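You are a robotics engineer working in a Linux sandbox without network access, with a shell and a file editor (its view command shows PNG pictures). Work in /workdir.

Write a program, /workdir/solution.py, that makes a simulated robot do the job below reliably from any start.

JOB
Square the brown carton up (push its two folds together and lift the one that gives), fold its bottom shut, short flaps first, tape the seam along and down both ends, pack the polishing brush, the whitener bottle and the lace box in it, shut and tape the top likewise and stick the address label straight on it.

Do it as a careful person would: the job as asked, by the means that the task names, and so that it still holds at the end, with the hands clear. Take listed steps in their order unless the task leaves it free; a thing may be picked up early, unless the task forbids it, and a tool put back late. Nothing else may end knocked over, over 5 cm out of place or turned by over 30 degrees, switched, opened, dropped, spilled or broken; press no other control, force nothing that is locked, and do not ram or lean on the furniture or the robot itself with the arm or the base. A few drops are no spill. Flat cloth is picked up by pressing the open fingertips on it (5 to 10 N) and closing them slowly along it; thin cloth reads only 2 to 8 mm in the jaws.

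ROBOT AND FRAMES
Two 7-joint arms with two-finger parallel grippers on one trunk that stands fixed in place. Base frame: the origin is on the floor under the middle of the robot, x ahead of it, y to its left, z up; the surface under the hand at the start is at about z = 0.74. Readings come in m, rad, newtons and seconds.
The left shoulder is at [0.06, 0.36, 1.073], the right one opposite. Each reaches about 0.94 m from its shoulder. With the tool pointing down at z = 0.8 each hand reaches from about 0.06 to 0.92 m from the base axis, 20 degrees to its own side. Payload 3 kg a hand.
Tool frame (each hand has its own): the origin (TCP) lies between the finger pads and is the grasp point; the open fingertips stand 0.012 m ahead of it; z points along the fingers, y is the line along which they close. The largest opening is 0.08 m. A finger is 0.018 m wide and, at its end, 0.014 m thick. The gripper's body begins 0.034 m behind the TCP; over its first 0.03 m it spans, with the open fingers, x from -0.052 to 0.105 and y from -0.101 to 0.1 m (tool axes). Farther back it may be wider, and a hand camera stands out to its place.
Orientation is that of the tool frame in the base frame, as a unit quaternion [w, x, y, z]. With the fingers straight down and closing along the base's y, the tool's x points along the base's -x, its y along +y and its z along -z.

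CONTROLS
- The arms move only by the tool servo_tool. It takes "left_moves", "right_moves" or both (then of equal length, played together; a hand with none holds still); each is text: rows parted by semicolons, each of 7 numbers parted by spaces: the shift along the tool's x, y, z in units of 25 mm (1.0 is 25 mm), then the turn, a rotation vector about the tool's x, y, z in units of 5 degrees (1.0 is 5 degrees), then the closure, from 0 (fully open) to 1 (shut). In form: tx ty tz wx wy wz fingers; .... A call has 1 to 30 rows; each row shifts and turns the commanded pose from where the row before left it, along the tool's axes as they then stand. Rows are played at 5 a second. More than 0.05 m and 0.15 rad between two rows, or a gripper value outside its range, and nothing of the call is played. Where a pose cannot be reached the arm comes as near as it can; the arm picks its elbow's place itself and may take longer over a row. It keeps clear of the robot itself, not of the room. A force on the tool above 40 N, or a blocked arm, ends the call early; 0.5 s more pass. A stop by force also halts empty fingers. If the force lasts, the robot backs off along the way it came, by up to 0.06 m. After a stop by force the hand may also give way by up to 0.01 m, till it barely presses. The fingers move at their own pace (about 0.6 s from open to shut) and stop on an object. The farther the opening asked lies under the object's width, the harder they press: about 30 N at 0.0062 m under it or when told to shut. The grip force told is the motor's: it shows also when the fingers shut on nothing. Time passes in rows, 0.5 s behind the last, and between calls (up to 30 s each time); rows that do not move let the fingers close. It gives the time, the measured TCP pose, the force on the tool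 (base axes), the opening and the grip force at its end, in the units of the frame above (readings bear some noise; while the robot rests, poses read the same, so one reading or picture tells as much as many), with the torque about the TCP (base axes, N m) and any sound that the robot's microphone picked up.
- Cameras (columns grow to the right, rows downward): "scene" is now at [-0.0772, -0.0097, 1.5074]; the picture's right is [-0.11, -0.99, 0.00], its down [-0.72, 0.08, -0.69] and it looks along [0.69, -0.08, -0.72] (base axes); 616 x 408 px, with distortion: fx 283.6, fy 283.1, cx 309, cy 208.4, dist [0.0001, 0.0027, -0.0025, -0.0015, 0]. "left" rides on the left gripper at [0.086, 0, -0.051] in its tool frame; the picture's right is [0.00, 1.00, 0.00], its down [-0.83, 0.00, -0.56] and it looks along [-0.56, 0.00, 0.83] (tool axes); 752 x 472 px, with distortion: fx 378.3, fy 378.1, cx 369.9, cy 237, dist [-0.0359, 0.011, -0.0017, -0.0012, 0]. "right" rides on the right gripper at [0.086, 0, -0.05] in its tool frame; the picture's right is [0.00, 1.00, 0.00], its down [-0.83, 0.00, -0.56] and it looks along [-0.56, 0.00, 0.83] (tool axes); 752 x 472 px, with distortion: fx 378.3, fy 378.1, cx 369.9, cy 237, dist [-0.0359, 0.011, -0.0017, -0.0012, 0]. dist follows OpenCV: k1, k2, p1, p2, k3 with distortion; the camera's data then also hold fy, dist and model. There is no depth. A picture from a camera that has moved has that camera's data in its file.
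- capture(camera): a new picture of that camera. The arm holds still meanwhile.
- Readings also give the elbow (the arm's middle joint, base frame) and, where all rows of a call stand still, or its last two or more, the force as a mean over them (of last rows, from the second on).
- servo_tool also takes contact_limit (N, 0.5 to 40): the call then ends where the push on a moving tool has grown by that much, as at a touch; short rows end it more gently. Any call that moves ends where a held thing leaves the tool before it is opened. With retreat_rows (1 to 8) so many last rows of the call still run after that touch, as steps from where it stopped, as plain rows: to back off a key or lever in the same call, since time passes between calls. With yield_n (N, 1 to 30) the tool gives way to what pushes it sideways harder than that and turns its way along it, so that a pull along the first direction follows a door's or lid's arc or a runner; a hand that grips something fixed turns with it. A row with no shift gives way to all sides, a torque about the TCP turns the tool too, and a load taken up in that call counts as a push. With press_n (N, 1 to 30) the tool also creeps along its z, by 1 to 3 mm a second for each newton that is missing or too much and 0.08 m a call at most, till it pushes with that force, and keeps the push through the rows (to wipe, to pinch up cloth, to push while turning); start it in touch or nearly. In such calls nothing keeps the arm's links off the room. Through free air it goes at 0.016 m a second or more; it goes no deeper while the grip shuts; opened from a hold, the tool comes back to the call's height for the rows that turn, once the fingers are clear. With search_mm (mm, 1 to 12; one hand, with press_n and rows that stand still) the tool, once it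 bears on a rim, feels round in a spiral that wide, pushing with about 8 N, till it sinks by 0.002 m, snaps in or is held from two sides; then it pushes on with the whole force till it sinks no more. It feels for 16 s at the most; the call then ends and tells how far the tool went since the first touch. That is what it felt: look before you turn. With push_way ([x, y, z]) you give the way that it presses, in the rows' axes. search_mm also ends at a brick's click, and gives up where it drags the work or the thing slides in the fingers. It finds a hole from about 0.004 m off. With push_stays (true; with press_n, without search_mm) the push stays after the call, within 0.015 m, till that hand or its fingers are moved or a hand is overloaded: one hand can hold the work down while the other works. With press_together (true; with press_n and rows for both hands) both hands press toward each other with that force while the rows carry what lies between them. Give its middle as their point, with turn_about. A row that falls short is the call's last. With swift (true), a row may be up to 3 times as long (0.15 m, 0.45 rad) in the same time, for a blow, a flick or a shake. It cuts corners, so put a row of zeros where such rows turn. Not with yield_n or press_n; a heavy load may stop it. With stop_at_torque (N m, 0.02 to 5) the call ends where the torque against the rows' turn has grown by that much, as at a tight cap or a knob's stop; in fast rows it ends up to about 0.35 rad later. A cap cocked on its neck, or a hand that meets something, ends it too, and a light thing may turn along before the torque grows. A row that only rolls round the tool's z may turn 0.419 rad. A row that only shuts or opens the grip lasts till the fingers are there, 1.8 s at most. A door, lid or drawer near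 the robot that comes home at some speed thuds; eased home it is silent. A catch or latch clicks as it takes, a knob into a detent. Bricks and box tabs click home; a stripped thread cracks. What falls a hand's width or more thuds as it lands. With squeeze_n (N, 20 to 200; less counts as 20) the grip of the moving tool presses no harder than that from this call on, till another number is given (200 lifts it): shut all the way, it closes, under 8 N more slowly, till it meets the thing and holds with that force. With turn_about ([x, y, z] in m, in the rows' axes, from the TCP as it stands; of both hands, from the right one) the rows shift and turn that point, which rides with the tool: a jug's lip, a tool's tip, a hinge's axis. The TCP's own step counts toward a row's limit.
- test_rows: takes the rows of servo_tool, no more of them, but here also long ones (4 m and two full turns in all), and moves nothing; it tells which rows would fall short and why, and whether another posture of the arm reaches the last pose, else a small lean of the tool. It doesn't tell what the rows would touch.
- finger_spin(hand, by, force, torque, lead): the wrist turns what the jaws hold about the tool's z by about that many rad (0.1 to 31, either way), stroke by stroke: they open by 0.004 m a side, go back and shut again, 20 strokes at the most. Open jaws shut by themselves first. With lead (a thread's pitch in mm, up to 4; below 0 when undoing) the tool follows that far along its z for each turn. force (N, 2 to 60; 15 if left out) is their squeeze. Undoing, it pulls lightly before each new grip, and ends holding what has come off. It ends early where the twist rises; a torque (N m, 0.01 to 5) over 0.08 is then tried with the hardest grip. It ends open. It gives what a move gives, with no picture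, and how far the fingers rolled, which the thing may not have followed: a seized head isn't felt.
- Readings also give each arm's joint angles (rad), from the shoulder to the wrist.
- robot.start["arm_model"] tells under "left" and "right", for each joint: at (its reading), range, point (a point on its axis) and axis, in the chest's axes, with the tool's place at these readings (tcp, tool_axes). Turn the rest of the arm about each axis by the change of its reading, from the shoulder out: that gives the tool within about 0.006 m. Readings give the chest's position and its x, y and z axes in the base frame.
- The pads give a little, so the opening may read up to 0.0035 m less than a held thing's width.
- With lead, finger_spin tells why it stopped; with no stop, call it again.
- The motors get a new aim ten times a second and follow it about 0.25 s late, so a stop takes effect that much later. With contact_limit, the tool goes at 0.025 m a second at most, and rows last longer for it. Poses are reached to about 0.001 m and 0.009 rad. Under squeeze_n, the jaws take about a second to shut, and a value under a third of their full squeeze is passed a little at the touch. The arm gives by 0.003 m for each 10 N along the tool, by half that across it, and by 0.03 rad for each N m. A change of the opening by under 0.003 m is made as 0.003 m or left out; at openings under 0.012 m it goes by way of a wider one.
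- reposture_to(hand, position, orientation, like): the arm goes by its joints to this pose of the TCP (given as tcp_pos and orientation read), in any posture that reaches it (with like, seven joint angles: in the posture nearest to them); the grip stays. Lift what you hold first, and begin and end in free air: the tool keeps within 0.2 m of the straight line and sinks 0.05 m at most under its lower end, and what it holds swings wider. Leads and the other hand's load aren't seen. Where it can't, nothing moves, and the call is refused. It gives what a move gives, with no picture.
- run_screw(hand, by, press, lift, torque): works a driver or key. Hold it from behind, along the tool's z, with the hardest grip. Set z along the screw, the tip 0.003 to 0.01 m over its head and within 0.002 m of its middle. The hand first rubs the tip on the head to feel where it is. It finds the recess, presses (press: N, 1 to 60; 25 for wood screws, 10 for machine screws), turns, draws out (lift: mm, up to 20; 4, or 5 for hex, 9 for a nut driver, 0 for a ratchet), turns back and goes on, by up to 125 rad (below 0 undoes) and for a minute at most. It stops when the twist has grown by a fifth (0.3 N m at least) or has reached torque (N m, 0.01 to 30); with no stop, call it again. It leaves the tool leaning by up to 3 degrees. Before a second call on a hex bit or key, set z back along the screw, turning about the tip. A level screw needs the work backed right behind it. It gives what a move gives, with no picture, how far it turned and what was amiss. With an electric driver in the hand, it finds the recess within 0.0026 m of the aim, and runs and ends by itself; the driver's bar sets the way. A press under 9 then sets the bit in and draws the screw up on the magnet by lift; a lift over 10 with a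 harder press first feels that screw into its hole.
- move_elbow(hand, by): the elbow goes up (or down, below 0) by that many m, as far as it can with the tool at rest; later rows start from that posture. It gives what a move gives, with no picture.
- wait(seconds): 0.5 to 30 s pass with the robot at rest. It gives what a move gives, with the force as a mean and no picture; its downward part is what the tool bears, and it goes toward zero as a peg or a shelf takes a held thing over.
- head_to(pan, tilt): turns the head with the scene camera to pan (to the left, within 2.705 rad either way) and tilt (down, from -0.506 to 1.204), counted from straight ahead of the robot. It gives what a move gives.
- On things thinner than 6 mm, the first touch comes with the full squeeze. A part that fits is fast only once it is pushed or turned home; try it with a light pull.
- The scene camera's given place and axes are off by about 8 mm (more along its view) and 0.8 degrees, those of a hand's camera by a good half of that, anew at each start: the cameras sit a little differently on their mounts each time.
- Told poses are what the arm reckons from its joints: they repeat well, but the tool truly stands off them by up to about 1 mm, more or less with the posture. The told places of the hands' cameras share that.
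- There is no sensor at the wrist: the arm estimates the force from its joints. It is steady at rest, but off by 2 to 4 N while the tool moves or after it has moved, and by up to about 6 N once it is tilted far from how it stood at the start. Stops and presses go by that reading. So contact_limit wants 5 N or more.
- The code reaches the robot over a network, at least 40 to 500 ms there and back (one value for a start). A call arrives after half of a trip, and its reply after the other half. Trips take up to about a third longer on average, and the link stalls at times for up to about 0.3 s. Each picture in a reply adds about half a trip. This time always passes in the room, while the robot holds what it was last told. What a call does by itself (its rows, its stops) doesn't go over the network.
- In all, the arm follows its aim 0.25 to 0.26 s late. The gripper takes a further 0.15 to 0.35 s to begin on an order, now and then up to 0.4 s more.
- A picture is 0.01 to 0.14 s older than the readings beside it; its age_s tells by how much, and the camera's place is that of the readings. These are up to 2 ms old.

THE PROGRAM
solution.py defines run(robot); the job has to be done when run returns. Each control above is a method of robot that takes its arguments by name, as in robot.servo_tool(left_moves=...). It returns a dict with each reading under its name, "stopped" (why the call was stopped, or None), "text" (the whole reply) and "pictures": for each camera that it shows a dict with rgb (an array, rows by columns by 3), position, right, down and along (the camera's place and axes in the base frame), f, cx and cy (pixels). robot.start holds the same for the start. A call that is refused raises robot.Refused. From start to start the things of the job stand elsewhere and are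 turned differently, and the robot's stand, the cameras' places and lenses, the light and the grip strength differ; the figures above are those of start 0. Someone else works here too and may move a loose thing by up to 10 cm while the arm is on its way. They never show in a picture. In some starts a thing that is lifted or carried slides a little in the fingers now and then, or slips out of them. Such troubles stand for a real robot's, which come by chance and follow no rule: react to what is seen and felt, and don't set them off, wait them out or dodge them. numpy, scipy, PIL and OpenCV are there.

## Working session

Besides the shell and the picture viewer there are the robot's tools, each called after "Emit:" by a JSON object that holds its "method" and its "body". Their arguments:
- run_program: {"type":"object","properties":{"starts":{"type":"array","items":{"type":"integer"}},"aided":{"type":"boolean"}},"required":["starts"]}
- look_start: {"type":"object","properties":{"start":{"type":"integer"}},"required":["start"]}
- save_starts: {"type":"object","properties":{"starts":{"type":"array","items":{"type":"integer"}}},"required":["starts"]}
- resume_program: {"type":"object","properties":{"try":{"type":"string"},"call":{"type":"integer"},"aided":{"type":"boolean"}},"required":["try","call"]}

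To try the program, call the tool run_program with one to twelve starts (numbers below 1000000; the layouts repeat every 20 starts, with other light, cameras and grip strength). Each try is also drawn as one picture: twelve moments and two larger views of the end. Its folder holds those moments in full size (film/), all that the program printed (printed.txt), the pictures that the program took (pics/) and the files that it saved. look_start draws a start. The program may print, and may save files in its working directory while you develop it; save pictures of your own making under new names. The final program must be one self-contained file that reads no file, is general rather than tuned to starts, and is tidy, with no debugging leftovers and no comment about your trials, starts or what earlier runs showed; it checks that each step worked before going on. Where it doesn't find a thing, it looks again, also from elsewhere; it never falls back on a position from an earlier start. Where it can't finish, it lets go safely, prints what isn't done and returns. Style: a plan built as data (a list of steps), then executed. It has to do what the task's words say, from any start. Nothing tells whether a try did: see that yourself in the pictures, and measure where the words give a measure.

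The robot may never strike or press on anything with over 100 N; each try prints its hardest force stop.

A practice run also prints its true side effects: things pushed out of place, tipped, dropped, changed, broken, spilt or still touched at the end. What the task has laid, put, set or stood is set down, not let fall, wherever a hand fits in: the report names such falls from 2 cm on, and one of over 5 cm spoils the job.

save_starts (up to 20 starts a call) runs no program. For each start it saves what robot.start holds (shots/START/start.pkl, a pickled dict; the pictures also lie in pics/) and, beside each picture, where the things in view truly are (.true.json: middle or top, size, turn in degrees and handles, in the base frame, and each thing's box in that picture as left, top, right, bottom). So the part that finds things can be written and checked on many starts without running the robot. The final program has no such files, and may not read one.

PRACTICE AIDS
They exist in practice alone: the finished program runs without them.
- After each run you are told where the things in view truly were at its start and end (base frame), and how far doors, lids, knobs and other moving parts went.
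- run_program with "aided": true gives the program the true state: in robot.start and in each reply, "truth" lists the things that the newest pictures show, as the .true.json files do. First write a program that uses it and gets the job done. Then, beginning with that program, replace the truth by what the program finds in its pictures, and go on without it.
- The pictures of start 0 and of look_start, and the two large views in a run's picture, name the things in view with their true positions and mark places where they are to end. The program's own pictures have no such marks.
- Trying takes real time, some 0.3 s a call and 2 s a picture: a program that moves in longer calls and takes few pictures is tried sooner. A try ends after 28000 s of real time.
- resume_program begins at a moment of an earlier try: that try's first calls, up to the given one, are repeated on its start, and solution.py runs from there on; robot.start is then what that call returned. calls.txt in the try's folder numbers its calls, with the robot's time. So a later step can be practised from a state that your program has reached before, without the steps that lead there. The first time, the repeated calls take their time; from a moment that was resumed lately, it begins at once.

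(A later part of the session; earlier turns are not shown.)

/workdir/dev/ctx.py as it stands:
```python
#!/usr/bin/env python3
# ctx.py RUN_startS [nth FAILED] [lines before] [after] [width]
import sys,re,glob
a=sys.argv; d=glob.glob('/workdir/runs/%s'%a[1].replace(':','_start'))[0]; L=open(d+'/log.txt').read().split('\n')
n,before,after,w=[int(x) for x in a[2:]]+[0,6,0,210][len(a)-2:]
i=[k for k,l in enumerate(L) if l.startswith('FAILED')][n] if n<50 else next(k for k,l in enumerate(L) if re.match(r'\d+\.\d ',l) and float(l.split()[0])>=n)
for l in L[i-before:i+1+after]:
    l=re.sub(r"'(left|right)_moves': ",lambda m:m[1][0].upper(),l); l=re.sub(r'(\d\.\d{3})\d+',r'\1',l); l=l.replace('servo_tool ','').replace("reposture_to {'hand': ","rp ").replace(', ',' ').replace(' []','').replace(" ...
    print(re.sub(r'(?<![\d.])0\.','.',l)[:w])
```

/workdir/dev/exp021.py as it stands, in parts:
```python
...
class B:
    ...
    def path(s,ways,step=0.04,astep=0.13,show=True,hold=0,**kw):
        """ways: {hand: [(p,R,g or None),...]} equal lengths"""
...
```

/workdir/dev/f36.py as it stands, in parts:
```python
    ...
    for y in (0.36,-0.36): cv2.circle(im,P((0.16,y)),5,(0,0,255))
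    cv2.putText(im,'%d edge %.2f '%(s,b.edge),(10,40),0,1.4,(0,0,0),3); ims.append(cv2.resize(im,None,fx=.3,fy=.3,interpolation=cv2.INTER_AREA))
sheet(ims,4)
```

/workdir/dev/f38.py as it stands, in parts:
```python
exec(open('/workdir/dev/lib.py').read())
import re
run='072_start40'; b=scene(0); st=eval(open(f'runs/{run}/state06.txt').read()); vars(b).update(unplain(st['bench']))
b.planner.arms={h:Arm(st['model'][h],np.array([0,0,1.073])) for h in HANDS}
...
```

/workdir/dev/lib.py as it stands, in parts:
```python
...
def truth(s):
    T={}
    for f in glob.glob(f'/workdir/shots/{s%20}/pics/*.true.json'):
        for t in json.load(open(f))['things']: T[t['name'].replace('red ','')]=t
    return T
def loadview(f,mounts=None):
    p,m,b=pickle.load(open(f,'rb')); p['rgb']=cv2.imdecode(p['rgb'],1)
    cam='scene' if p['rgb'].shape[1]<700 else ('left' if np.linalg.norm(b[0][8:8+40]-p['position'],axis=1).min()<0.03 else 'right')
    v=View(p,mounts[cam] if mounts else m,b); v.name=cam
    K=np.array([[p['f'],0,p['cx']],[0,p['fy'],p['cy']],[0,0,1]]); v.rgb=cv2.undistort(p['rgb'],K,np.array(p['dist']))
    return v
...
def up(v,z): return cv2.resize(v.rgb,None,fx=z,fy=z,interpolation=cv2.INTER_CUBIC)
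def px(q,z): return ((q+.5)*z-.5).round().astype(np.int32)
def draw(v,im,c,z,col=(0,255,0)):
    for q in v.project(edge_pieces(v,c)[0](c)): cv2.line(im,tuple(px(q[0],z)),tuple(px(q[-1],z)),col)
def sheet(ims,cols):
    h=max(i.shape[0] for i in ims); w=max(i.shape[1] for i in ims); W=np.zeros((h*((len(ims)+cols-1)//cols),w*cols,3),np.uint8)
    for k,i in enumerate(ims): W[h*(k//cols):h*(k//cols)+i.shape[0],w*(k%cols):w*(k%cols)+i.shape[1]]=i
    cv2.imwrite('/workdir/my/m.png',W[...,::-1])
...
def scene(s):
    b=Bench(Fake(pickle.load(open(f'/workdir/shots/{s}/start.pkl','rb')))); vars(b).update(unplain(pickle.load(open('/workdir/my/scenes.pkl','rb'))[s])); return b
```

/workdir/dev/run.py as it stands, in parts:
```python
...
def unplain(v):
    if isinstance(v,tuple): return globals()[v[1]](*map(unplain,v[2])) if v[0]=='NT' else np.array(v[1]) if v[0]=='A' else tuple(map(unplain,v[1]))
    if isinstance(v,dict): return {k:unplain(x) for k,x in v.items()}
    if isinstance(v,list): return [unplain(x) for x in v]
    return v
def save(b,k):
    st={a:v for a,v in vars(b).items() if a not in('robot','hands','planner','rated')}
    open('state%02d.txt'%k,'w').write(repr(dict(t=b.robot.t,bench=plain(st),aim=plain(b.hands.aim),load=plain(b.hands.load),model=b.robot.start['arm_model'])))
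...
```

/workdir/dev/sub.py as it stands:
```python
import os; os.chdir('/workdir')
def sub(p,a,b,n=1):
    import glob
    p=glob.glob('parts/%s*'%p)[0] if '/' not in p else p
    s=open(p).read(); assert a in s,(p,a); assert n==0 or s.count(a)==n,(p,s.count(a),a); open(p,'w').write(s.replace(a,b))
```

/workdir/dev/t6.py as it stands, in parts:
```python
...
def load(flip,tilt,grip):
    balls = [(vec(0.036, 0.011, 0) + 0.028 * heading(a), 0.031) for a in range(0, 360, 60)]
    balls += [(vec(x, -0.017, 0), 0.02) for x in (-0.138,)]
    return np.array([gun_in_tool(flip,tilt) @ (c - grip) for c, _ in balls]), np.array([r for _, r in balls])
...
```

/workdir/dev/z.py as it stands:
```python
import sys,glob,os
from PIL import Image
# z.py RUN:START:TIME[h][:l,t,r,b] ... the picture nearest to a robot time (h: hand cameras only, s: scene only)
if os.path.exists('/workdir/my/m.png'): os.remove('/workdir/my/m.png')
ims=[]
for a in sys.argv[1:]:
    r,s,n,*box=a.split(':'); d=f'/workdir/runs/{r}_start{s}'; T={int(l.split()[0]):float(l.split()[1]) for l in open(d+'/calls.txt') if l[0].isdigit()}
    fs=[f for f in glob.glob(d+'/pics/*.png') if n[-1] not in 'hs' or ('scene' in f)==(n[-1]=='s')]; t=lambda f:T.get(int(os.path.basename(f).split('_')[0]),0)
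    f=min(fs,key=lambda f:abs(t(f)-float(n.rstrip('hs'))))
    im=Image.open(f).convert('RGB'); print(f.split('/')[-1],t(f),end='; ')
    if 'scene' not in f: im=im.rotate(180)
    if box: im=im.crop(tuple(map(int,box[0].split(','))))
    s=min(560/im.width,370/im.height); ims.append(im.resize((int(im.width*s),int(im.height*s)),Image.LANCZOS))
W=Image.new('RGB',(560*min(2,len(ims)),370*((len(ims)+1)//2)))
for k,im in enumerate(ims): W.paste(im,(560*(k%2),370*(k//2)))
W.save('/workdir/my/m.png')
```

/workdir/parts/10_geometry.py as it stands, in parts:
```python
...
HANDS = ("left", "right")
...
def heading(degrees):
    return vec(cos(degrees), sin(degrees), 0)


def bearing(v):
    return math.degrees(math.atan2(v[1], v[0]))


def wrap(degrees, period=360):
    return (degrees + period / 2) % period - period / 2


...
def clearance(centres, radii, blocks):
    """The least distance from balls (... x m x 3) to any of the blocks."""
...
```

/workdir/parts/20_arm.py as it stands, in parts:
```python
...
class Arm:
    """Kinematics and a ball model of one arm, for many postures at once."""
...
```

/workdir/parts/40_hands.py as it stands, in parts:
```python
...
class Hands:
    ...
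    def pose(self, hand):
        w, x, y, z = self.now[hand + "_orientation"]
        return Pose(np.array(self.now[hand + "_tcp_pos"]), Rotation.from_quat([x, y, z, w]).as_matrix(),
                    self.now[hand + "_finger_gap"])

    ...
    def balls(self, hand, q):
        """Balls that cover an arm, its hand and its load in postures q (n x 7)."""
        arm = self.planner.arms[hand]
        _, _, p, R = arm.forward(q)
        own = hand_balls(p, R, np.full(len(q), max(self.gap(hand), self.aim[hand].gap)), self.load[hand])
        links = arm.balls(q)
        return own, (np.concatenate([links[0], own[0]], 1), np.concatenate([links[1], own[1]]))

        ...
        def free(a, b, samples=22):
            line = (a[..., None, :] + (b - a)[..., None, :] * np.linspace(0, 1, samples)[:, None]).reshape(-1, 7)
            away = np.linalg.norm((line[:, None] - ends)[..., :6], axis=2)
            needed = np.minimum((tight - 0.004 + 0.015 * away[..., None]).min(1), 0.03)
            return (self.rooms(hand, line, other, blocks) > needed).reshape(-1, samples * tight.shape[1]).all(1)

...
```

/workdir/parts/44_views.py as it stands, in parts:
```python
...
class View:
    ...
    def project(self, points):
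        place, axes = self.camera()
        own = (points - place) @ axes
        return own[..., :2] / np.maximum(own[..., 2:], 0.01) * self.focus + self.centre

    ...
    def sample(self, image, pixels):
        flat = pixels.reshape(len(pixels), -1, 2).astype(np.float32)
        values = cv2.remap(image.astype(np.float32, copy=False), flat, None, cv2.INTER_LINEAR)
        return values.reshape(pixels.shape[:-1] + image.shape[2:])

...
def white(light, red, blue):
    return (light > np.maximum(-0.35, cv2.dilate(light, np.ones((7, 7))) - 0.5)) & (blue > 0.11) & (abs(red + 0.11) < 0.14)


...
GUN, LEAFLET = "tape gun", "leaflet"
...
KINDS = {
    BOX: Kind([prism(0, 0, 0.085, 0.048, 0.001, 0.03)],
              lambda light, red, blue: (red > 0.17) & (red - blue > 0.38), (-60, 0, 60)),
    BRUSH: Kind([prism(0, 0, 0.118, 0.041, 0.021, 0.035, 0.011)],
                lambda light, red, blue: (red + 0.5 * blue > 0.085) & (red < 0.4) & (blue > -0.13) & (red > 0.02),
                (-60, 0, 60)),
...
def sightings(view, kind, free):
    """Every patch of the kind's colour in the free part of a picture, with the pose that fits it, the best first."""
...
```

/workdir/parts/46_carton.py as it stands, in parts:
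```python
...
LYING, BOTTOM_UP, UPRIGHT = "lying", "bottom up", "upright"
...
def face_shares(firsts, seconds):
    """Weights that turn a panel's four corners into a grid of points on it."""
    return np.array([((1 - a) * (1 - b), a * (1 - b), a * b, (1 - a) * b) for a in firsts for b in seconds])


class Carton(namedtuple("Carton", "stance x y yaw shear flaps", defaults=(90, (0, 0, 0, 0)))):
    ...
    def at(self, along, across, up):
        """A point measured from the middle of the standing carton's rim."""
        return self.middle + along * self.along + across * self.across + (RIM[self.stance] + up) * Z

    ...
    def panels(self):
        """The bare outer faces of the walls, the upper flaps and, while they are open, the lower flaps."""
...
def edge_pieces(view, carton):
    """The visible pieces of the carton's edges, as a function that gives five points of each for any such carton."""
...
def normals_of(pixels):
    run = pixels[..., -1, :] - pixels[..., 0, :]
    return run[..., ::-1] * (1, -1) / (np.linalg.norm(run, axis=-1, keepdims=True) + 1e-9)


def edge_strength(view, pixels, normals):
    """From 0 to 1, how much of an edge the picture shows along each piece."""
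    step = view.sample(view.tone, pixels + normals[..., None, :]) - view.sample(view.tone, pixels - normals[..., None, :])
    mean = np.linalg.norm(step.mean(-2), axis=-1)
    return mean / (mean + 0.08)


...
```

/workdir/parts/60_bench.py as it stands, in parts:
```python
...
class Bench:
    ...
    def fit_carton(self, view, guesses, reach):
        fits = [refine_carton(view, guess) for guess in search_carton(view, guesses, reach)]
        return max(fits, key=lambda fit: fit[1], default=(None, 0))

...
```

View /workdir/my/m.png

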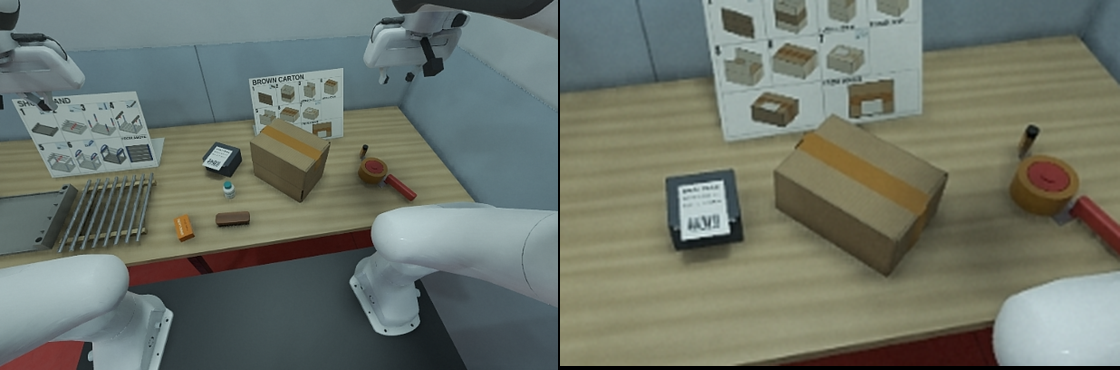

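```bash
cd /workdir && python3 - <<'E'
exec(open('dev/sub.py').read())
sub('dev/z.py',"T={int(l.split()[0]):float(l.split()[1]) for l in open(d+'/calls.txt') if l[0].isdigit()}","caps=[float(l.split()[0]) for l in open(d+'/log.txt') if l[0].isdigit() and ' capture ' in l[:18]]; T=dict(zip(sorted(int(os.path.basename(f).split('_')[0]) for f in glob.glob(d+'/pics/*.png'))[::-1],caps[::-1]))")
E
python3 dev/z.py 072:36:552.2 072:48:1683:200,100,460,270
```

```text
275_scene.png 552.2; 708_scene.png 1683.4; 
```

View /workdir/my/m.png

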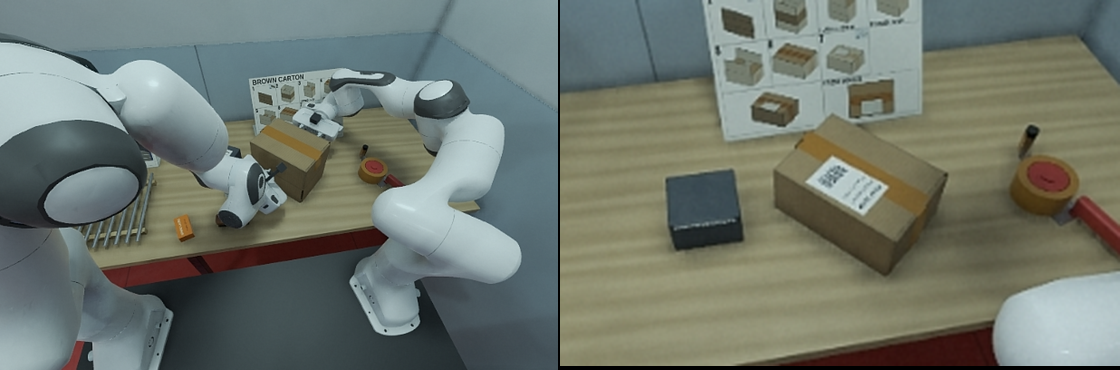

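```bash
cd /workdir && cat >> dev/lib.py <<'E'
import re
def runinfo(run,k):
    """bench at state k, list of (time, view file, truth carton line), joints by time"""
    s=int(run.split('start')[1]); b=scene(s%20); st=eval(open(f'/workdir/runs/{run}/state%02d.txt'%k).read()); vars(b).update(unplain(st['bench']))
    b.planner.arms={h:Arm(st['model'][h],np.array([0,0,1.073])) for h in HANDS}
    L=open(f'/workdir/runs/{run}/log.txt').read().split('\n'); caps=[l for i,l in enumerate(L) if re.match(r'[\d.]+ capture',l) and not L[i-1].startswith('FAILED')]
    J={float(l.split()[1]):eval(l.split(' ',2)[2]) for l in open(f'/workdir/runs/{run}/joints.txt') if 'None' not in l}
    return b,[(float(l.split()[0]),f,l) for f,l in zip(sorted(glob.glob(f'/workdir/runs/{run}/view*.pkl'))[::-1],caps[::-1])][::-1],J
def true_carton(l,like):
    m=re.search(r"\} \[(.*?)\] (\S+)/90",l)
    if not m: return None
    t=np.array(eval(m[1])); ty=float(m[2]); c=min((t[:2]+s*heading(ty+90)[:2]*0.0868 for s in(1,-1)),key=lambda c:math.dist(c,like[1:3]))
    return like._replace(stance=UPRIGHT if t[2]<0.83 else BOTTOM_UP,x=c[0],y=c[1],yaw=like.yaw+wrap(ty-like.yaw,180))
E
cat > dev/f37.py <<'E'
exec(open('/workdir/dev/lib.py').read())
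b,V,J=runinfo('072_start36',4); q=np.array([J[552.2]['right']])
print([ (bl.centre.round(3),round(bearing(bl.axes[:,0]),1)) for bl in b.fixed[3:]])
print([(t['name'],t.get('centre'),t.get('yaw'),t.get('size')) for n,t in truth(16).items() if 'leaf' in n or 'sheet' in n or 'instr' in n],list(truth(16))[:40])
c,r=b.hands.balls('right',q)[1]
d=np.array([clearance(c[0][i][None],r[i],b.fixed[3:]) for i in range(len(r))]); print(d.argmin(),d.min(),c[0][d.argmin()],np.sort(d)[:5])
for run,ks in (('072_start48',(4,10)),('072_start22',(4,10,11)),('072_start27',(4,10,11)),('072_start36',(4,10,11)),('072_start40',(4,)),('072_start43',(4,))):
  for k in ks+((12,) if '48' in run else ()):
    b,V,J=runinfo(run,min(k,10) if '48' in run else k); t=eval(open(f'runs/{run}/state%02d.txt'%(min(k,10) if '48' in run else k)).read())['t'] if k<12 else 1690
    f=[f for tt,f,l in V if tt<=t and "'scene'" in l][-1]; v=loadview(f,b.mounts); c=b.carton
    marks=edge_pieces(v,c)[0](c)[:,::2]; px_=v.project(marks); e=np.minimum(edge_strength(v,px_,normals_of(px_))/0.62,1)
    faces = (face_shares((0.08, 0.5, 0.92), (0.15, 0.85)) @ c.panels()).reshape(-1, 3)
    fo=b.fit_carton(v,[c._replace(flaps=(48,90,48,90))],0.035)
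    print(run,k,'edge %.2f'%e.mean(),'colour %.2f'%v.sample(v.card,v.project(faces[None]))[0].mean(),'fit %.2f'%b.fit_carton(v,[c],0.035)[1],'folded %.2f'%fo[1])
E
python3 dev/f37.py
```

```text
[(array([0.79 , 0.59 , 0.858]), 0.4)]
[('leaflet', [0.789, -0.265, 0.873], -85.0, [0.42, 0.193, 0.265])] ['polishing brush', 'brown carton inside', 'whitener bottle', 'lace box', 'address label', 'label feeder', 'leaflet', 'brown carton back top flap', 'steel rod', 'brown carton front top flap', 'brown carton left top flap', 'brown carton back wall', 'brown carton left wall']
14 0.5802846629865889 [ 0.64  -0.211  0.875] [0.58  0.582 0.585 0.587 0.597]
072_start48 4 edge 0.98 colour 0.46 fit 0.78 folded 0.73
072_start48 10 edge 0.87 colour 0.32 fit 0.66 folded 0.67
072_start48 12 edge 0.89 colour 0.24 fit 0.64 folded 0.64
072_start22 4 edge 0.97 colour 0.44 fit 0.78 folded 0.72
072_start22 10 edge 0.86 colour 0.38 fit 0.69 folded 0.62
072_start22 11 edge 0.89 colour 0.30 fit 0.67 folded 0.59
072_start27 4 edge 0.95 colour 0.38 fit 0.74 folded 0.72
072_start27 10 edge 0.87 colour 0.40 fit 0.70 folded 0.64
072_start27 11 edge 0.94 colour 0.29 fit 0.69 folded 0.60
072_start36 4 edge 0.98 colour 0.49 fit 0.79 folded 0.71
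072_start36 10 edge 0.89 colour 0.29 fit 0.67 folded 0.64
072_start36 11 edge 0.94 colour 0.20 fit 0.66 folded 0.60
072_start40 4 edge 0.96 colour 0.47 fit 0.77 folded 0.69
072_start43 4 edge 0.93 colour 0.52 fit 0.78 folded 0.70
```

```bash
cd /workdir && cat > dev/f37.py <<'E'
exec(open('/workdir/dev/lib.py').read())
ims=[]
for run,k in (('072_start48',10),('072_start36',11),('072_start22',4)):
    b,V,J=runinfo(run,k); t=eval(open(f'runs/{run}/state%02d.txt'%k).read())['t']
    f=[f for tt,f,l in V if tt<=t and "'scene'" in l][-1]; v=loadview(f,b.mounts); c=b.carton; z=4
    x,y=px(v.project(c.at(0,0,-0.04)),z); cut=lambda im:im[y-150:y+150,x-180:x+180]
    im=up(v,z); draw(v,im,c,z); ims.append(cut(im))
    ims.append(cut(cv2.resize(cv2.applyColorMap(np.clip(128+v.redness*600,0,255).astype(np.uint8),cv2.COLORMAP_JET)[...,::-1],None,fx=z,fy=z)))
    ims.append(cut(cv2.resize(np.dstack([np.clip(128+v.card*127,0,255).astype(np.uint8)]*3),None,fx=z,fy=z)))
sheet(ims,3)
b,V,J=runinfo('072_start36',1)
for tt,f,l in V[:10]:
    if "'scene'" in l:
        v=loadview(f,b.mounts); b.carton=None; print(tt,[(s.pose.round(2),round(s.match,2),round(s.seen,2)) for s in sightings(v,KINDS[LEAFLET],b.free(v))])
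E
python3 dev/f37.py
```

```text
6.3 [(array([0.67, 0.59, 0.44]), np.float64(0.96), np.float64(0.44)), (array([  0.67,  -0.16, 149.03]), np.float64(0.58), np.float64(0.77)), (array([  0.35,   0.7 , -65.41]), np.float64(0.58), np.float64(0.71)), (array([  0.14,   0.35, -90.16]), np.float64(0.29), np.float64(0.3)), (array([  0.15,   0.38, -90.39]), np.float64(0.25), np.float64(0.27)), (array([  0.41,   0.44, -89.62]), np.float64(0.08), np.float64(0.86)), (array([ 0.57,  0.52, 91.42]), np.float64(0.03), np.float64(0.82)), (array([ 0.41,  0.48, 89.81]), np.float64(0.03), np.float64(0.72))]
38.7 [(array([0.67, 0.59, 0.56]), np.float64(0.97), np.float64(0.44)), (array([  0.67,  -0.17, 148.57]), np.float64(0.58), np.float64(0.76)), (array([  0.59,   0.73, -90.72]), np.float64(0.26), np.float64(0.81)), (array([  0.38,   0.35, -90.85]), np.float64(0.17), np.float64(1.0)), (array([  0.2 ,   0.37, -91.84]), np.float64(0.19), np.float64(0.38)), (array([  0.41,   0.43, -90.92]), np.float64(0.08), np.float64(0.86)), (array([ 0.57,  0.52, 91.46]), np.float64(0.03), np.float64(0.82)), (array([ 0.41,  0.48, 89.92]), np.float64(0.03), np.float64(0.72))]
63.1 [(array([ 0.67, -0.47, 69.76]), np.float64(0.58), np.float64(0.63))]
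79.0 [(array([0.67, 0.59, 0.31]), np.float64(0.96), np.float64(0.44)), (array([  0.58,  -0.23, 141.51]), np.float64(0.41), np.float64(0.95)), (array([  0.22,   0.42, 115.36]), np.float64(0.54), np.float64(0.22)), (array([  0.39,   0.37, -90.71]), np.float64(0.14), np.float64(0.94)), (array([  0.14,   0.35, -90.18]), np.float64(0.28), np.float64(0.29)), (array([ 0.57,  0.52, 91.31]), np.float64(0.03), np.float64(0.83)), (array([ 0.41,  0.48, 89.89]), np.float64(0.03), np.float64(0.73)), (array([ 0.58,  0.59, 90.95]), np.float64(0.03), np.float64(0.73))]
```

View /workdir/my/m.png

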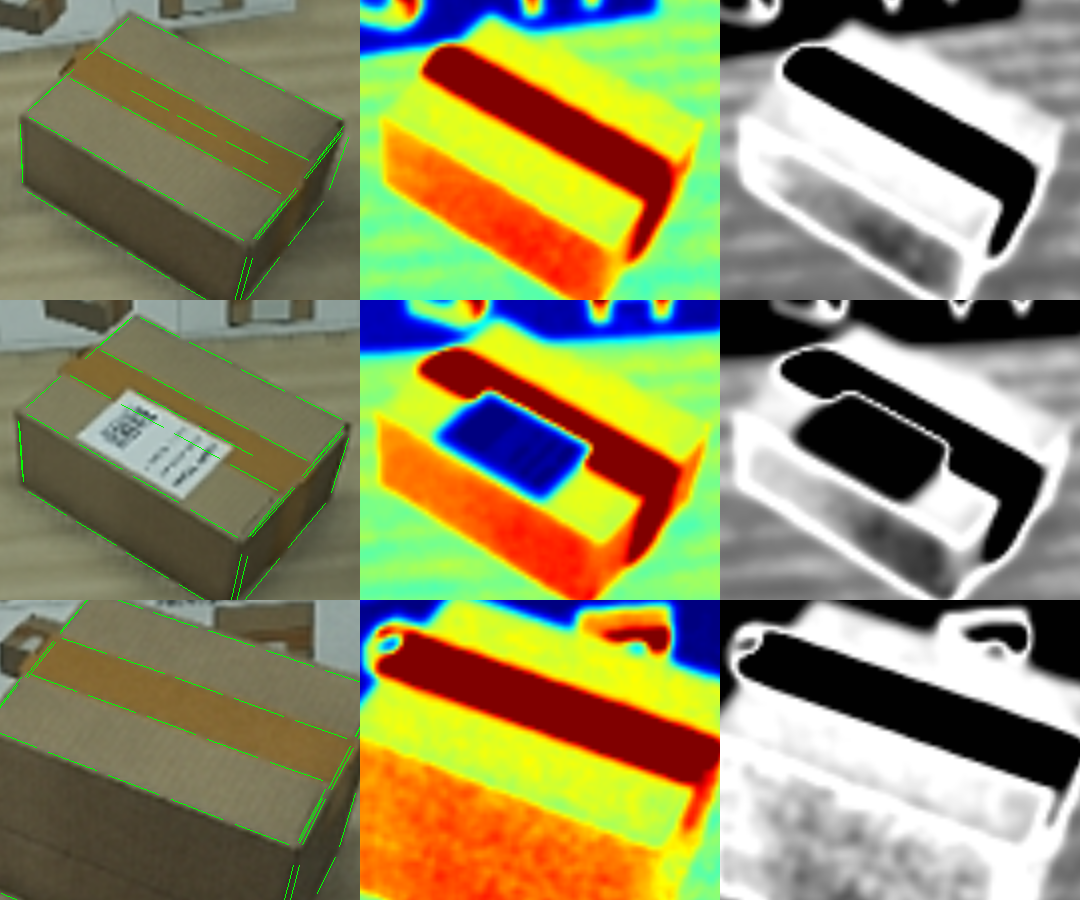

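```bash
cd /workdir && cat > dev/f37.py <<'E'
exec(open('/workdir/dev/lib.py').read())
b,V,J=runinfo('072_start36',1); v=loadview(V[0][1],b.mounts); b.carton=None
im=v.rgb.copy(); m=white(*np.moveaxis(v.colour,2,0))&b.free(v); im[m]=im[m]//2+np.uint8([127,0,0])
for s in sightings(v,KINDS[LEAFLET],b.free(v))[:2]:
    for p in s.outline.astype(int): im[p[1],p[0]]=(0,255,0)
sheet([cv2.resize(im[40:200,0:480],None,fx=2,fy=2,interpolation=cv2.INTER_NEAREST)],1)
for s in range(20):
    t=truth(s).get('leaflet'); b=scene(s); print(s,'%.2f'%(t['centre'][0]-b.edge),'%.2f'%(t['centre'][1]),t['yaw']+90,end=' | ') if t else 0
E
python3 dev/f37.py
```

```text
2 0.55 -0.25 -6.0 | 4 0.56 -0.15 0.0 | 7 0.55 -0.23 -2.0 | 8 0.58 -0.24 1.0 | 9 0.52 -0.29 -7.0 | 12 0.52 -0.17 -17.0 | 16 0.55 -0.27 5.0 | 17 0.56 -0.15 0.0 | 18 0.51 -0.23 4.0 | 
```

View /workdir/my/m.png

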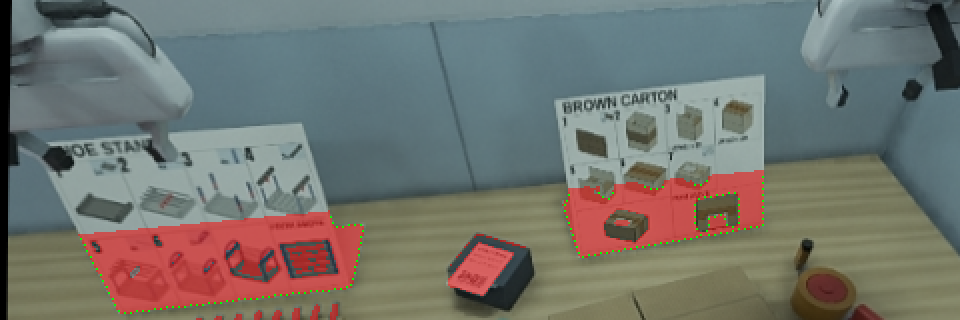

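```bash
cd /workdir && python3 - <<'E'
from PIL import Image
W=Image.new('RGB',(1110,245))
for k,s in enumerate((5,13,15)): W.paste(Image.open(f'shots/{s}/pics/000_scene.png').resize((370,245)),(370*k,0))
W.save('my/m.png')
E
cat dev/f32.py
```

```text
exec(open('/workdir/dev/lib.py').read())
for s in map(int,sys.argv[1:]):
    d=pickle.load(open(f'/workdir/shots/{s}/start.pkl','rb')); b=Bench(Fake(d))
    T={}
    for f in glob.glob(f'/workdir/shots/{s}/pics/*.true.json'):
        for t in json.load(open(f))['things']: T[t['name'].replace('red ','')]=t
    v=View(d['pictures']['scene'],b.mounts['scene'],b.hands.all_balls()); b.note_room(v)
    out=[]
    for n in (*GOODS,LABEL,GUN):
        x=b.sight(v,n,seen=0.4)
        out.append('%s %s'%(n.split()[1][:3],'%.2f/%.1f e%2.0f'%(x.match,x.seen,1000*math.dist(x.pose[:2],T[n]['centre'][:2]) if n in T else -1) if x else 'NONE'))
        if x: b.things[n]=x.pose
    sc=-1
    if LABEL in b.things and GUN in b.things:
        G=[Carton(LYING,b.edge+0.2,(b.things[LABEL][1]+b.things[GUN][1])/2,y,2) for y in range(-135,-44,3)]
        c,sc=b.fit_carton(v,G,0.16)
    print(s,'%.3f'%b.edge,len(b.fixed),*out,'carton %.2f dyaw %.1f'%(sc,c.yaw-T.get('brown carton',{'yaw':0})['yaw']),'rgb',np.median(d['pictures']['scene']['rgb'][150:300,200:400].reshape(-1,3),0),flush=True)
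```

View /workdir/my/m.png

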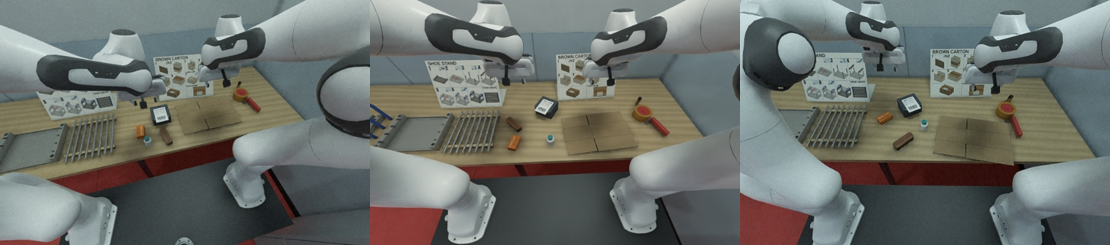

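```bash
cd /workdir && n=$(grep FAILED runs/067_start29/log.txt | grep -n "held thing" | head -1 | cut -d: -f1); python3 dev/ctx.py 067:29 $((n-1)) 5 0 190; python3 - <<'E'
import json,glob
for s in (5,13,15,16,2):
    T=json.load(open(f'/workdir/shots/{s}/pics/000_scene.true.json'))['things']
    print(s,[(t['name'][:12],t['centre'],t.get('size'),t.get('yaw')) for t in sorted((t for t in T if 'carton' not in t['name'] and t['name'].split()[-1] not in('brush','bottle','box','label','feeder','gun','leaflet') and 'centre' in t),key=lambda t:t['centre'][1])[:2]], max(t['centre'][1] for t in T if t['name'].split()[-1] in('brush','bottle','box','feeder')))
E
```

```text
983.0 rp 'right'} l p[.530 -.158 .994] F[.1 .1 .4] g.0/18 r p[.401 -.404 1.006] F[-1.1 4.2 -5.1] g22.0/23
985.1 rp 'right'} l p[.530 -.158 .994] F[.2 .1 .8] g.0/18 r p[.380 -.410 .849] F[-2.4 3.1 -4.9] g22.0/23
987.2 rp 'right'} l p[.53 -.158 .994] F[.2 -.2 1.4] g.0/18 r p[.348 -.519 .839] F[-.1 2.3 -5.3] g22.0/23
OTHER POSTURE [-.78  .09  .17  2.51  1.02  .52  .12] [-.75 .059 .157 2.573 .925 .525 .127]
988.8 rp 'right'} l p[.530 -.159 .993] F[.5 -.5 .2] g.0/18 r p[.450 -.595 .885] F[.7 .9 -1.2] g.0/18 ['stopped (right hand): the held thing left the tool; the commanded pose is now the measu
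FAILED 3 tape_seam t=989 Trouble('stopped (right hand): the held thing left the tool; the commanded pose is now the measured one') ['tape_seam:1919' 'put_back:1564' 'take_up:1465' 'take_up:5
5 [('steel rod', [0.505, 0.302, 0.762], [0.308, 0.012, 0.012], 0.0)] 0.131
13 [('steel rod', [0.455, 0.352, 0.762], [0.308, 0.012, 0.012], 0.0)] 0.232
15 [('steel rod', [0.505, 0.402, 0.762], [0.308, 0.012, 0.012], 0.0), ('steel rod', [0.505, 0.436, 0.762], [0.308, 0.012, 0.012], 0.0)] 0.262
16 [('steel rod', [0.455, 0.402, 0.762], [0.308, 0.012, 0.012], 0.0), ('steel rod', [0.455, 0.436, 0.762], [0.308, 0.012, 0.012], 0.0)] 0.254
2 [] 0.14
```

```bash
cd /workdir && ls && wc -l parts/* && cat parts/10_geometry.py parts/20_arm.py
```

```text
__pycache__
dev
make.sh
mk.py
my
parts
pics
runs
shots
solution.py
start0
   118 parts/10_geometry.py
   114 parts/20_arm.py
   132 parts/30_planner.py
   239 parts/40_hands.py
   200 parts/44_views.py
   177 parts/46_carton.py
   344 parts/50_ways.py
   176 parts/60_bench.py
    58 parts/70_steps.py
    77 parts/71_handle.py
   178 parts/72_square.py
   210 parts/74_shut.py
    54 parts/76_pack.py
    77 parts/78_label.py
    62 parts/80_plan.py
  2216 total
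import heapq
import itertools
import math
from collections import namedtuple
from functools import partial

import cv2
import numpy as np
from scipy.optimize import least_squares
from scipy.spatial.transform import Rotation

HANDS = ("left", "right")
OTHER = {"left": "right", "right": "left"}
TABLE = 0.74
TIP = 0.012
OPEN = 0.08
STIFFNESS = 2500
GENTLE, FIRM = 20, 200
X, Y, Z = np.eye(3)
CAMERA = np.array([0.086, 0, -0.05])

Pose = namedtuple("Pose", "p R gap")
Block = namedtuple("Block", "centre axes half")


class Trouble(Exception):
    """A step did not work out."""


# ---------------------------------------------------------------- geometry

def vec(*values):
    return np.array(values, float)


def unit(v):
    return np.asarray(v, float) / np.linalg.norm(v)


def sin(degrees):
    return math.sin(math.radians(degrees))


def cos(degrees):
    return math.cos(math.radians(degrees))


def heading(degrees):
    return vec(cos(degrees), sin(degrees), 0)


def bearing(v):
    return math.degrees(math.atan2(v[1], v[0]))


def wrap(degrees, period=360):
    return (degrees + period / 2) % period - period / 2


def cross(a, b):
    return vec(a[1] * b[2] - a[2] * b[1], a[2] * b[0] - a[0] * b[2], a[0] * b[1] - a[1] * b[0])


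def turn(axis, degrees):
    """The matrix of a turn about a unit axis."""
    K = np.array([[0, -axis[2], axis[1]], [axis[2], 0, -axis[0]], [-axis[1], axis[0], 0]])
    return np.eye(3) + sin(degrees) * K + (1 - cos(degrees)) * K @ K


def tool_axes(fingers, camera):
    """The tool's axes with the fingers along one direction and the camera towards another."""
    z = unit(fingers)
    x = unit(camera - z * (camera @ z))
    return np.column_stack([x, cross(z, x), z])


def leaning(towards, degrees):
    """The fingers' direction when the wrist leans from upright towards a level direction."""
    return -Z * cos(degrees) - towards * sin(degrees)


def placed(point, R, own, gap):
    """The pose that brings a point of the tool (own, in its axes) to a point of the room."""
    return Pose(point - R @ own, R, gap)


def shifted(pose, by, gap=None):
    return Pose(pose.p + by, pose.R, pose.gap if gap is None else gap)


def upright_block(xy, yaw, length, width, low, high):
    return Block(vec(xy[0], xy[1], (low + high) / 2), turn(Z, yaw), vec(length, width, high - low) / 2)


def lowered(block, by):
    return block._replace(centre=block.centre - by * Z)


def points_of(block):
    return block.centre + (np.array(list(itertools.product(np.linspace(-1, 1, 5), repeat=3))) * block.half) @ block.axes.T


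def clearance(centres, radii, blocks):
    """The least distance from balls (... x m x 3) to any of the blocks."""
    least = np.full(centres.shape[:-2], 1.0)
    for block in blocks:
        out = np.abs((centres - block.centre) @ block.axes) - block.half
        inside = np.minimum(np.maximum(np.maximum(out[..., 0], out[..., 1]), out[..., 2]), 0)
        np.maximum(out, 0, out=out)
        least = np.minimum(least, (np.sqrt(np.einsum("...i,...i", out, out)) + inside - radii).min(-1))
    return least


def between(a, ra, b, rb):
    """The least distance between two sets of balls."""
    square = (a * a).sum(-1)[..., :, None] + (b * b).sum(-1)[..., None, :] - 2 * a @ b.swapaxes(-1, -2)
    return (np.sqrt(np.maximum(square, 0)) - ra[:, None] - rb).min((-1, -2))


# ---------------------------------------------------------------- the arms

def _hand_balls():
    fingers = [((0, s * y, z), r) for s in (-1, 1)
               for y, z, r in ((0.007, 0.004, 0.009), (0.011, -0.009, 0.010), (0.017, -0.023, 0.012))]
    body = [((0, y, -0.055), 0.022) for y in np.linspace(-0.08, 0.08, 7)]
    body += [((0, y, -0.08), 0.028) for y in np.linspace(-0.075, 0.075, 5)]
    body += [((-0.037, 0, -0.062), 0.021), ((0.093, 0, -0.06), 0.02), ((0.06, 0, -0.075), 0.012)]
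    body += [((0, y, -0.12), 0.028) for y in (-0.06, 0.06)]
    body += [((0, 0, z), 0.048) for z in (-0.125, -0.165, -0.205, -0.24)]
    centres = np.array([c for c, _ in fingers + body], float)
    spread = np.zeros_like(centres)
    spread[:len(fingers), 1] = np.sign(centres[:len(fingers), 1]) / 2
    return centres, spread, np.array([r for _, r in fingers + body])


HAND_CENTRES, HAND_SPREAD, HAND_RADII = _hand_balls()
FINGER_BALLS = 6
NO_LOAD = (np.zeros((0, 3)), np.zeros(0))
TRUNK = Block(vec(-0.14, 0, 1.0), np.eye(3), vec(0.14, 0.11, 0.6))
FLOOR = upright_block((0.8, 0), 0, 1.2, 3, 0, TABLE)


def hand_balls(p, R, gap, load=NO_LOAD):
    """Balls that cover the hand and what it carries, for arrays of poses."""
    own = np.concatenate([HAND_CENTRES, load[0]])
    spread = np.concatenate([HAND_SPREAD, 0 * load[0]])
    own = own + np.asarray(gap)[..., None, None] * spread
    return p[..., None, :] + own @ R.swapaxes(-1, -2), np.concatenate([HAND_RADII, load[1]])


class Arm:
    """Kinematics and a ball model of one arm, for many postures at once."""

    def __init__(self, model, chest):
        self.at = np.array(model["at"])
        self.low, self.high = np.array(model["range"]).T
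        self.axis = np.array([unit(a) for a in model["axis"]])
        self.point = np.array(model["point"]) + chest
        self.tcp = np.array(model["tcp"]) + chest
        self.tool = Rotation.from_matrix(np.array(model["tool_axes"]).T).as_matrix()
        self.cross = np.array([np.cross(np.eye(3), a) for a in self.axis])
        self.inward = -np.sign(self.point[0, 1])
        column = self.point[0] - np.outer([0.0, 0.1, 0.2, 0.3], Z)
        self.bases = np.vstack([column, column * (1, -1, 1)]), np.tile((0.085, 0.072, 0.072, 0.09), 2)

    def forward(self, q):
        """Joint points, joint axes, TCP and tool axes of postures (n x 7)."""
        d = (q - self.at)[..., None, None]
        turns = np.eye(3) + np.sin(d) * self.cross + (1 - np.cos(d)) * (self.cross @ self.cross)
        R, t = np.broadcast_to(np.eye(3), (len(q), 3, 3)), np.zeros((len(q), 3))
        points, axes = np.empty((2, len(q), 7, 3))
        for i in range(7):
            points[:, i], axes[:, i] = R @ self.point[i] + t, R @ self.axis[i]
            R = R @ turns[:, i]
            t = points[:, i] - R @ self.point[i]
        return points, axes, R @ self.tcp + t, R @ self.tool

    def jacobian(self, q):
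        """How each joint shifts and turns the tool, and the tool's pose."""
        points, axes, tcp, tool = self.forward(q)
        return np.concatenate([np.cross(axes, tcp[:, None] - points), 0.3 * axes], 2), tcp, tool

    def agility(self, q):
        """How far postures are from one in which the tool cannot move in some direction."""
        J = self.jacobian(q.reshape(-1, 7))[0]
        return np.sqrt(np.abs(np.linalg.eigvalsh(J.swapaxes(1, 2) @ J)[:, 0])).reshape(q.shape[:-1])

    def solve(self, q, p, R, steps, ease=0.0):
        """Postures that reach the poses from q as the arm would, and their misses; ease draws them from the joints' ends."""
        def least_step(J, free):
            rest = error - np.einsum("nij,ni->nj", J, free)
            step = (J @ np.linalg.solve(J.swapaxes(1, 2) @ J + 2e-4 * np.eye(6), rest[..., None]))[..., 0] + free
            return step / np.maximum(1, np.abs(step).max(1, keepdims=True) / 0.6)

        for k in range(steps + 1):
            J, tcp, tool = self.jacobian(q)
            error = np.hstack([p - tcp, 0.3 * Rotation.from_matrix(R @ tool.swapaxes(1, 2)).as_rotvec()])
            if k == steps:
                return q, np.linalg.norm(error, axis=1)
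            u = (2 * q - self.low - self.high) / (self.high - self.low)
            step = least_step(J, -ease * (k < steps - 3) * (0.1 * u + 3 * u ** 7))
            if not ease and k < steps - 2:
                step = least_step(self.jacobian(q + step / 2)[0], 0 * q)
            q = np.clip(q + step, self.low, self.high)

    def slack(self, q):
        """How far a posture is from the nearest end of a joint, a stretched elbow counting as one."""
        return np.minimum(np.minimum(q - self.low, self.high - q).min(-1), 0.6 * (q[..., 3] - 0.55))

    def balls(self, q):
        """Balls that cover shoulder (2), upper arm (5), forearm (5) and wrist (2)."""
        P, A, _, _ = self.forward(q.reshape(-1, 7))
        along = A[:, 4] * np.sign(np.sum(A[:, 4] * (P[:, 4] - P[:, 3]), 1))[:, None]
        out = [(P[:, 1] + k * A[:, 1], 0.075) for k in (-0.07, 0.07)]
        out += [(P[:, 1] + k * (P[:, 2] - P[:, 1]), 0.064) for k in (0.3, 0.55, 0.8)]
        out += [(P[:, 3] + k * A[:, 3], 0.064) for k in (-0.05, 0.05)]
        out += [(P[:, 4] - k * along, 0.06) for k in (0.3, 0.23)]
        out += [(P[:, 4] - k * along + 0.075 * self.inward * A[:, 5], 0.04) for k in (0.16, 0.1, 0.05)]
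        out += [(P[:, 4] + k * self.inward * A[:, 5], 0.055) for k in (0.0, 0.07)]
        centres = np.stack([c for c, _ in out], 1)
        return centres.reshape(q.shape[:-1] + (len(out), 3)), np.array([r for _, r in out])

    def room(self, q, hand, blocks):
        """The arm's clearance from the blocks, from the trunk, from both arms' bases, from itself and from its hand."""
        centres, radii = self.balls(q)
        return np.minimum.reduce([
            clearance(centres, radii, [TRUNK, *blocks]),
            between(centres[..., 7:, :], radii[7:], *self.bases),
            between(centres[..., 9:, :], radii[9:], centres[..., :2, :], radii[:2]),
            between(*hand, *self.bases),
            between(*hand, centres[..., :11, :], radii[:11] - 0.01 * (np.arange(11) > 1))])
```

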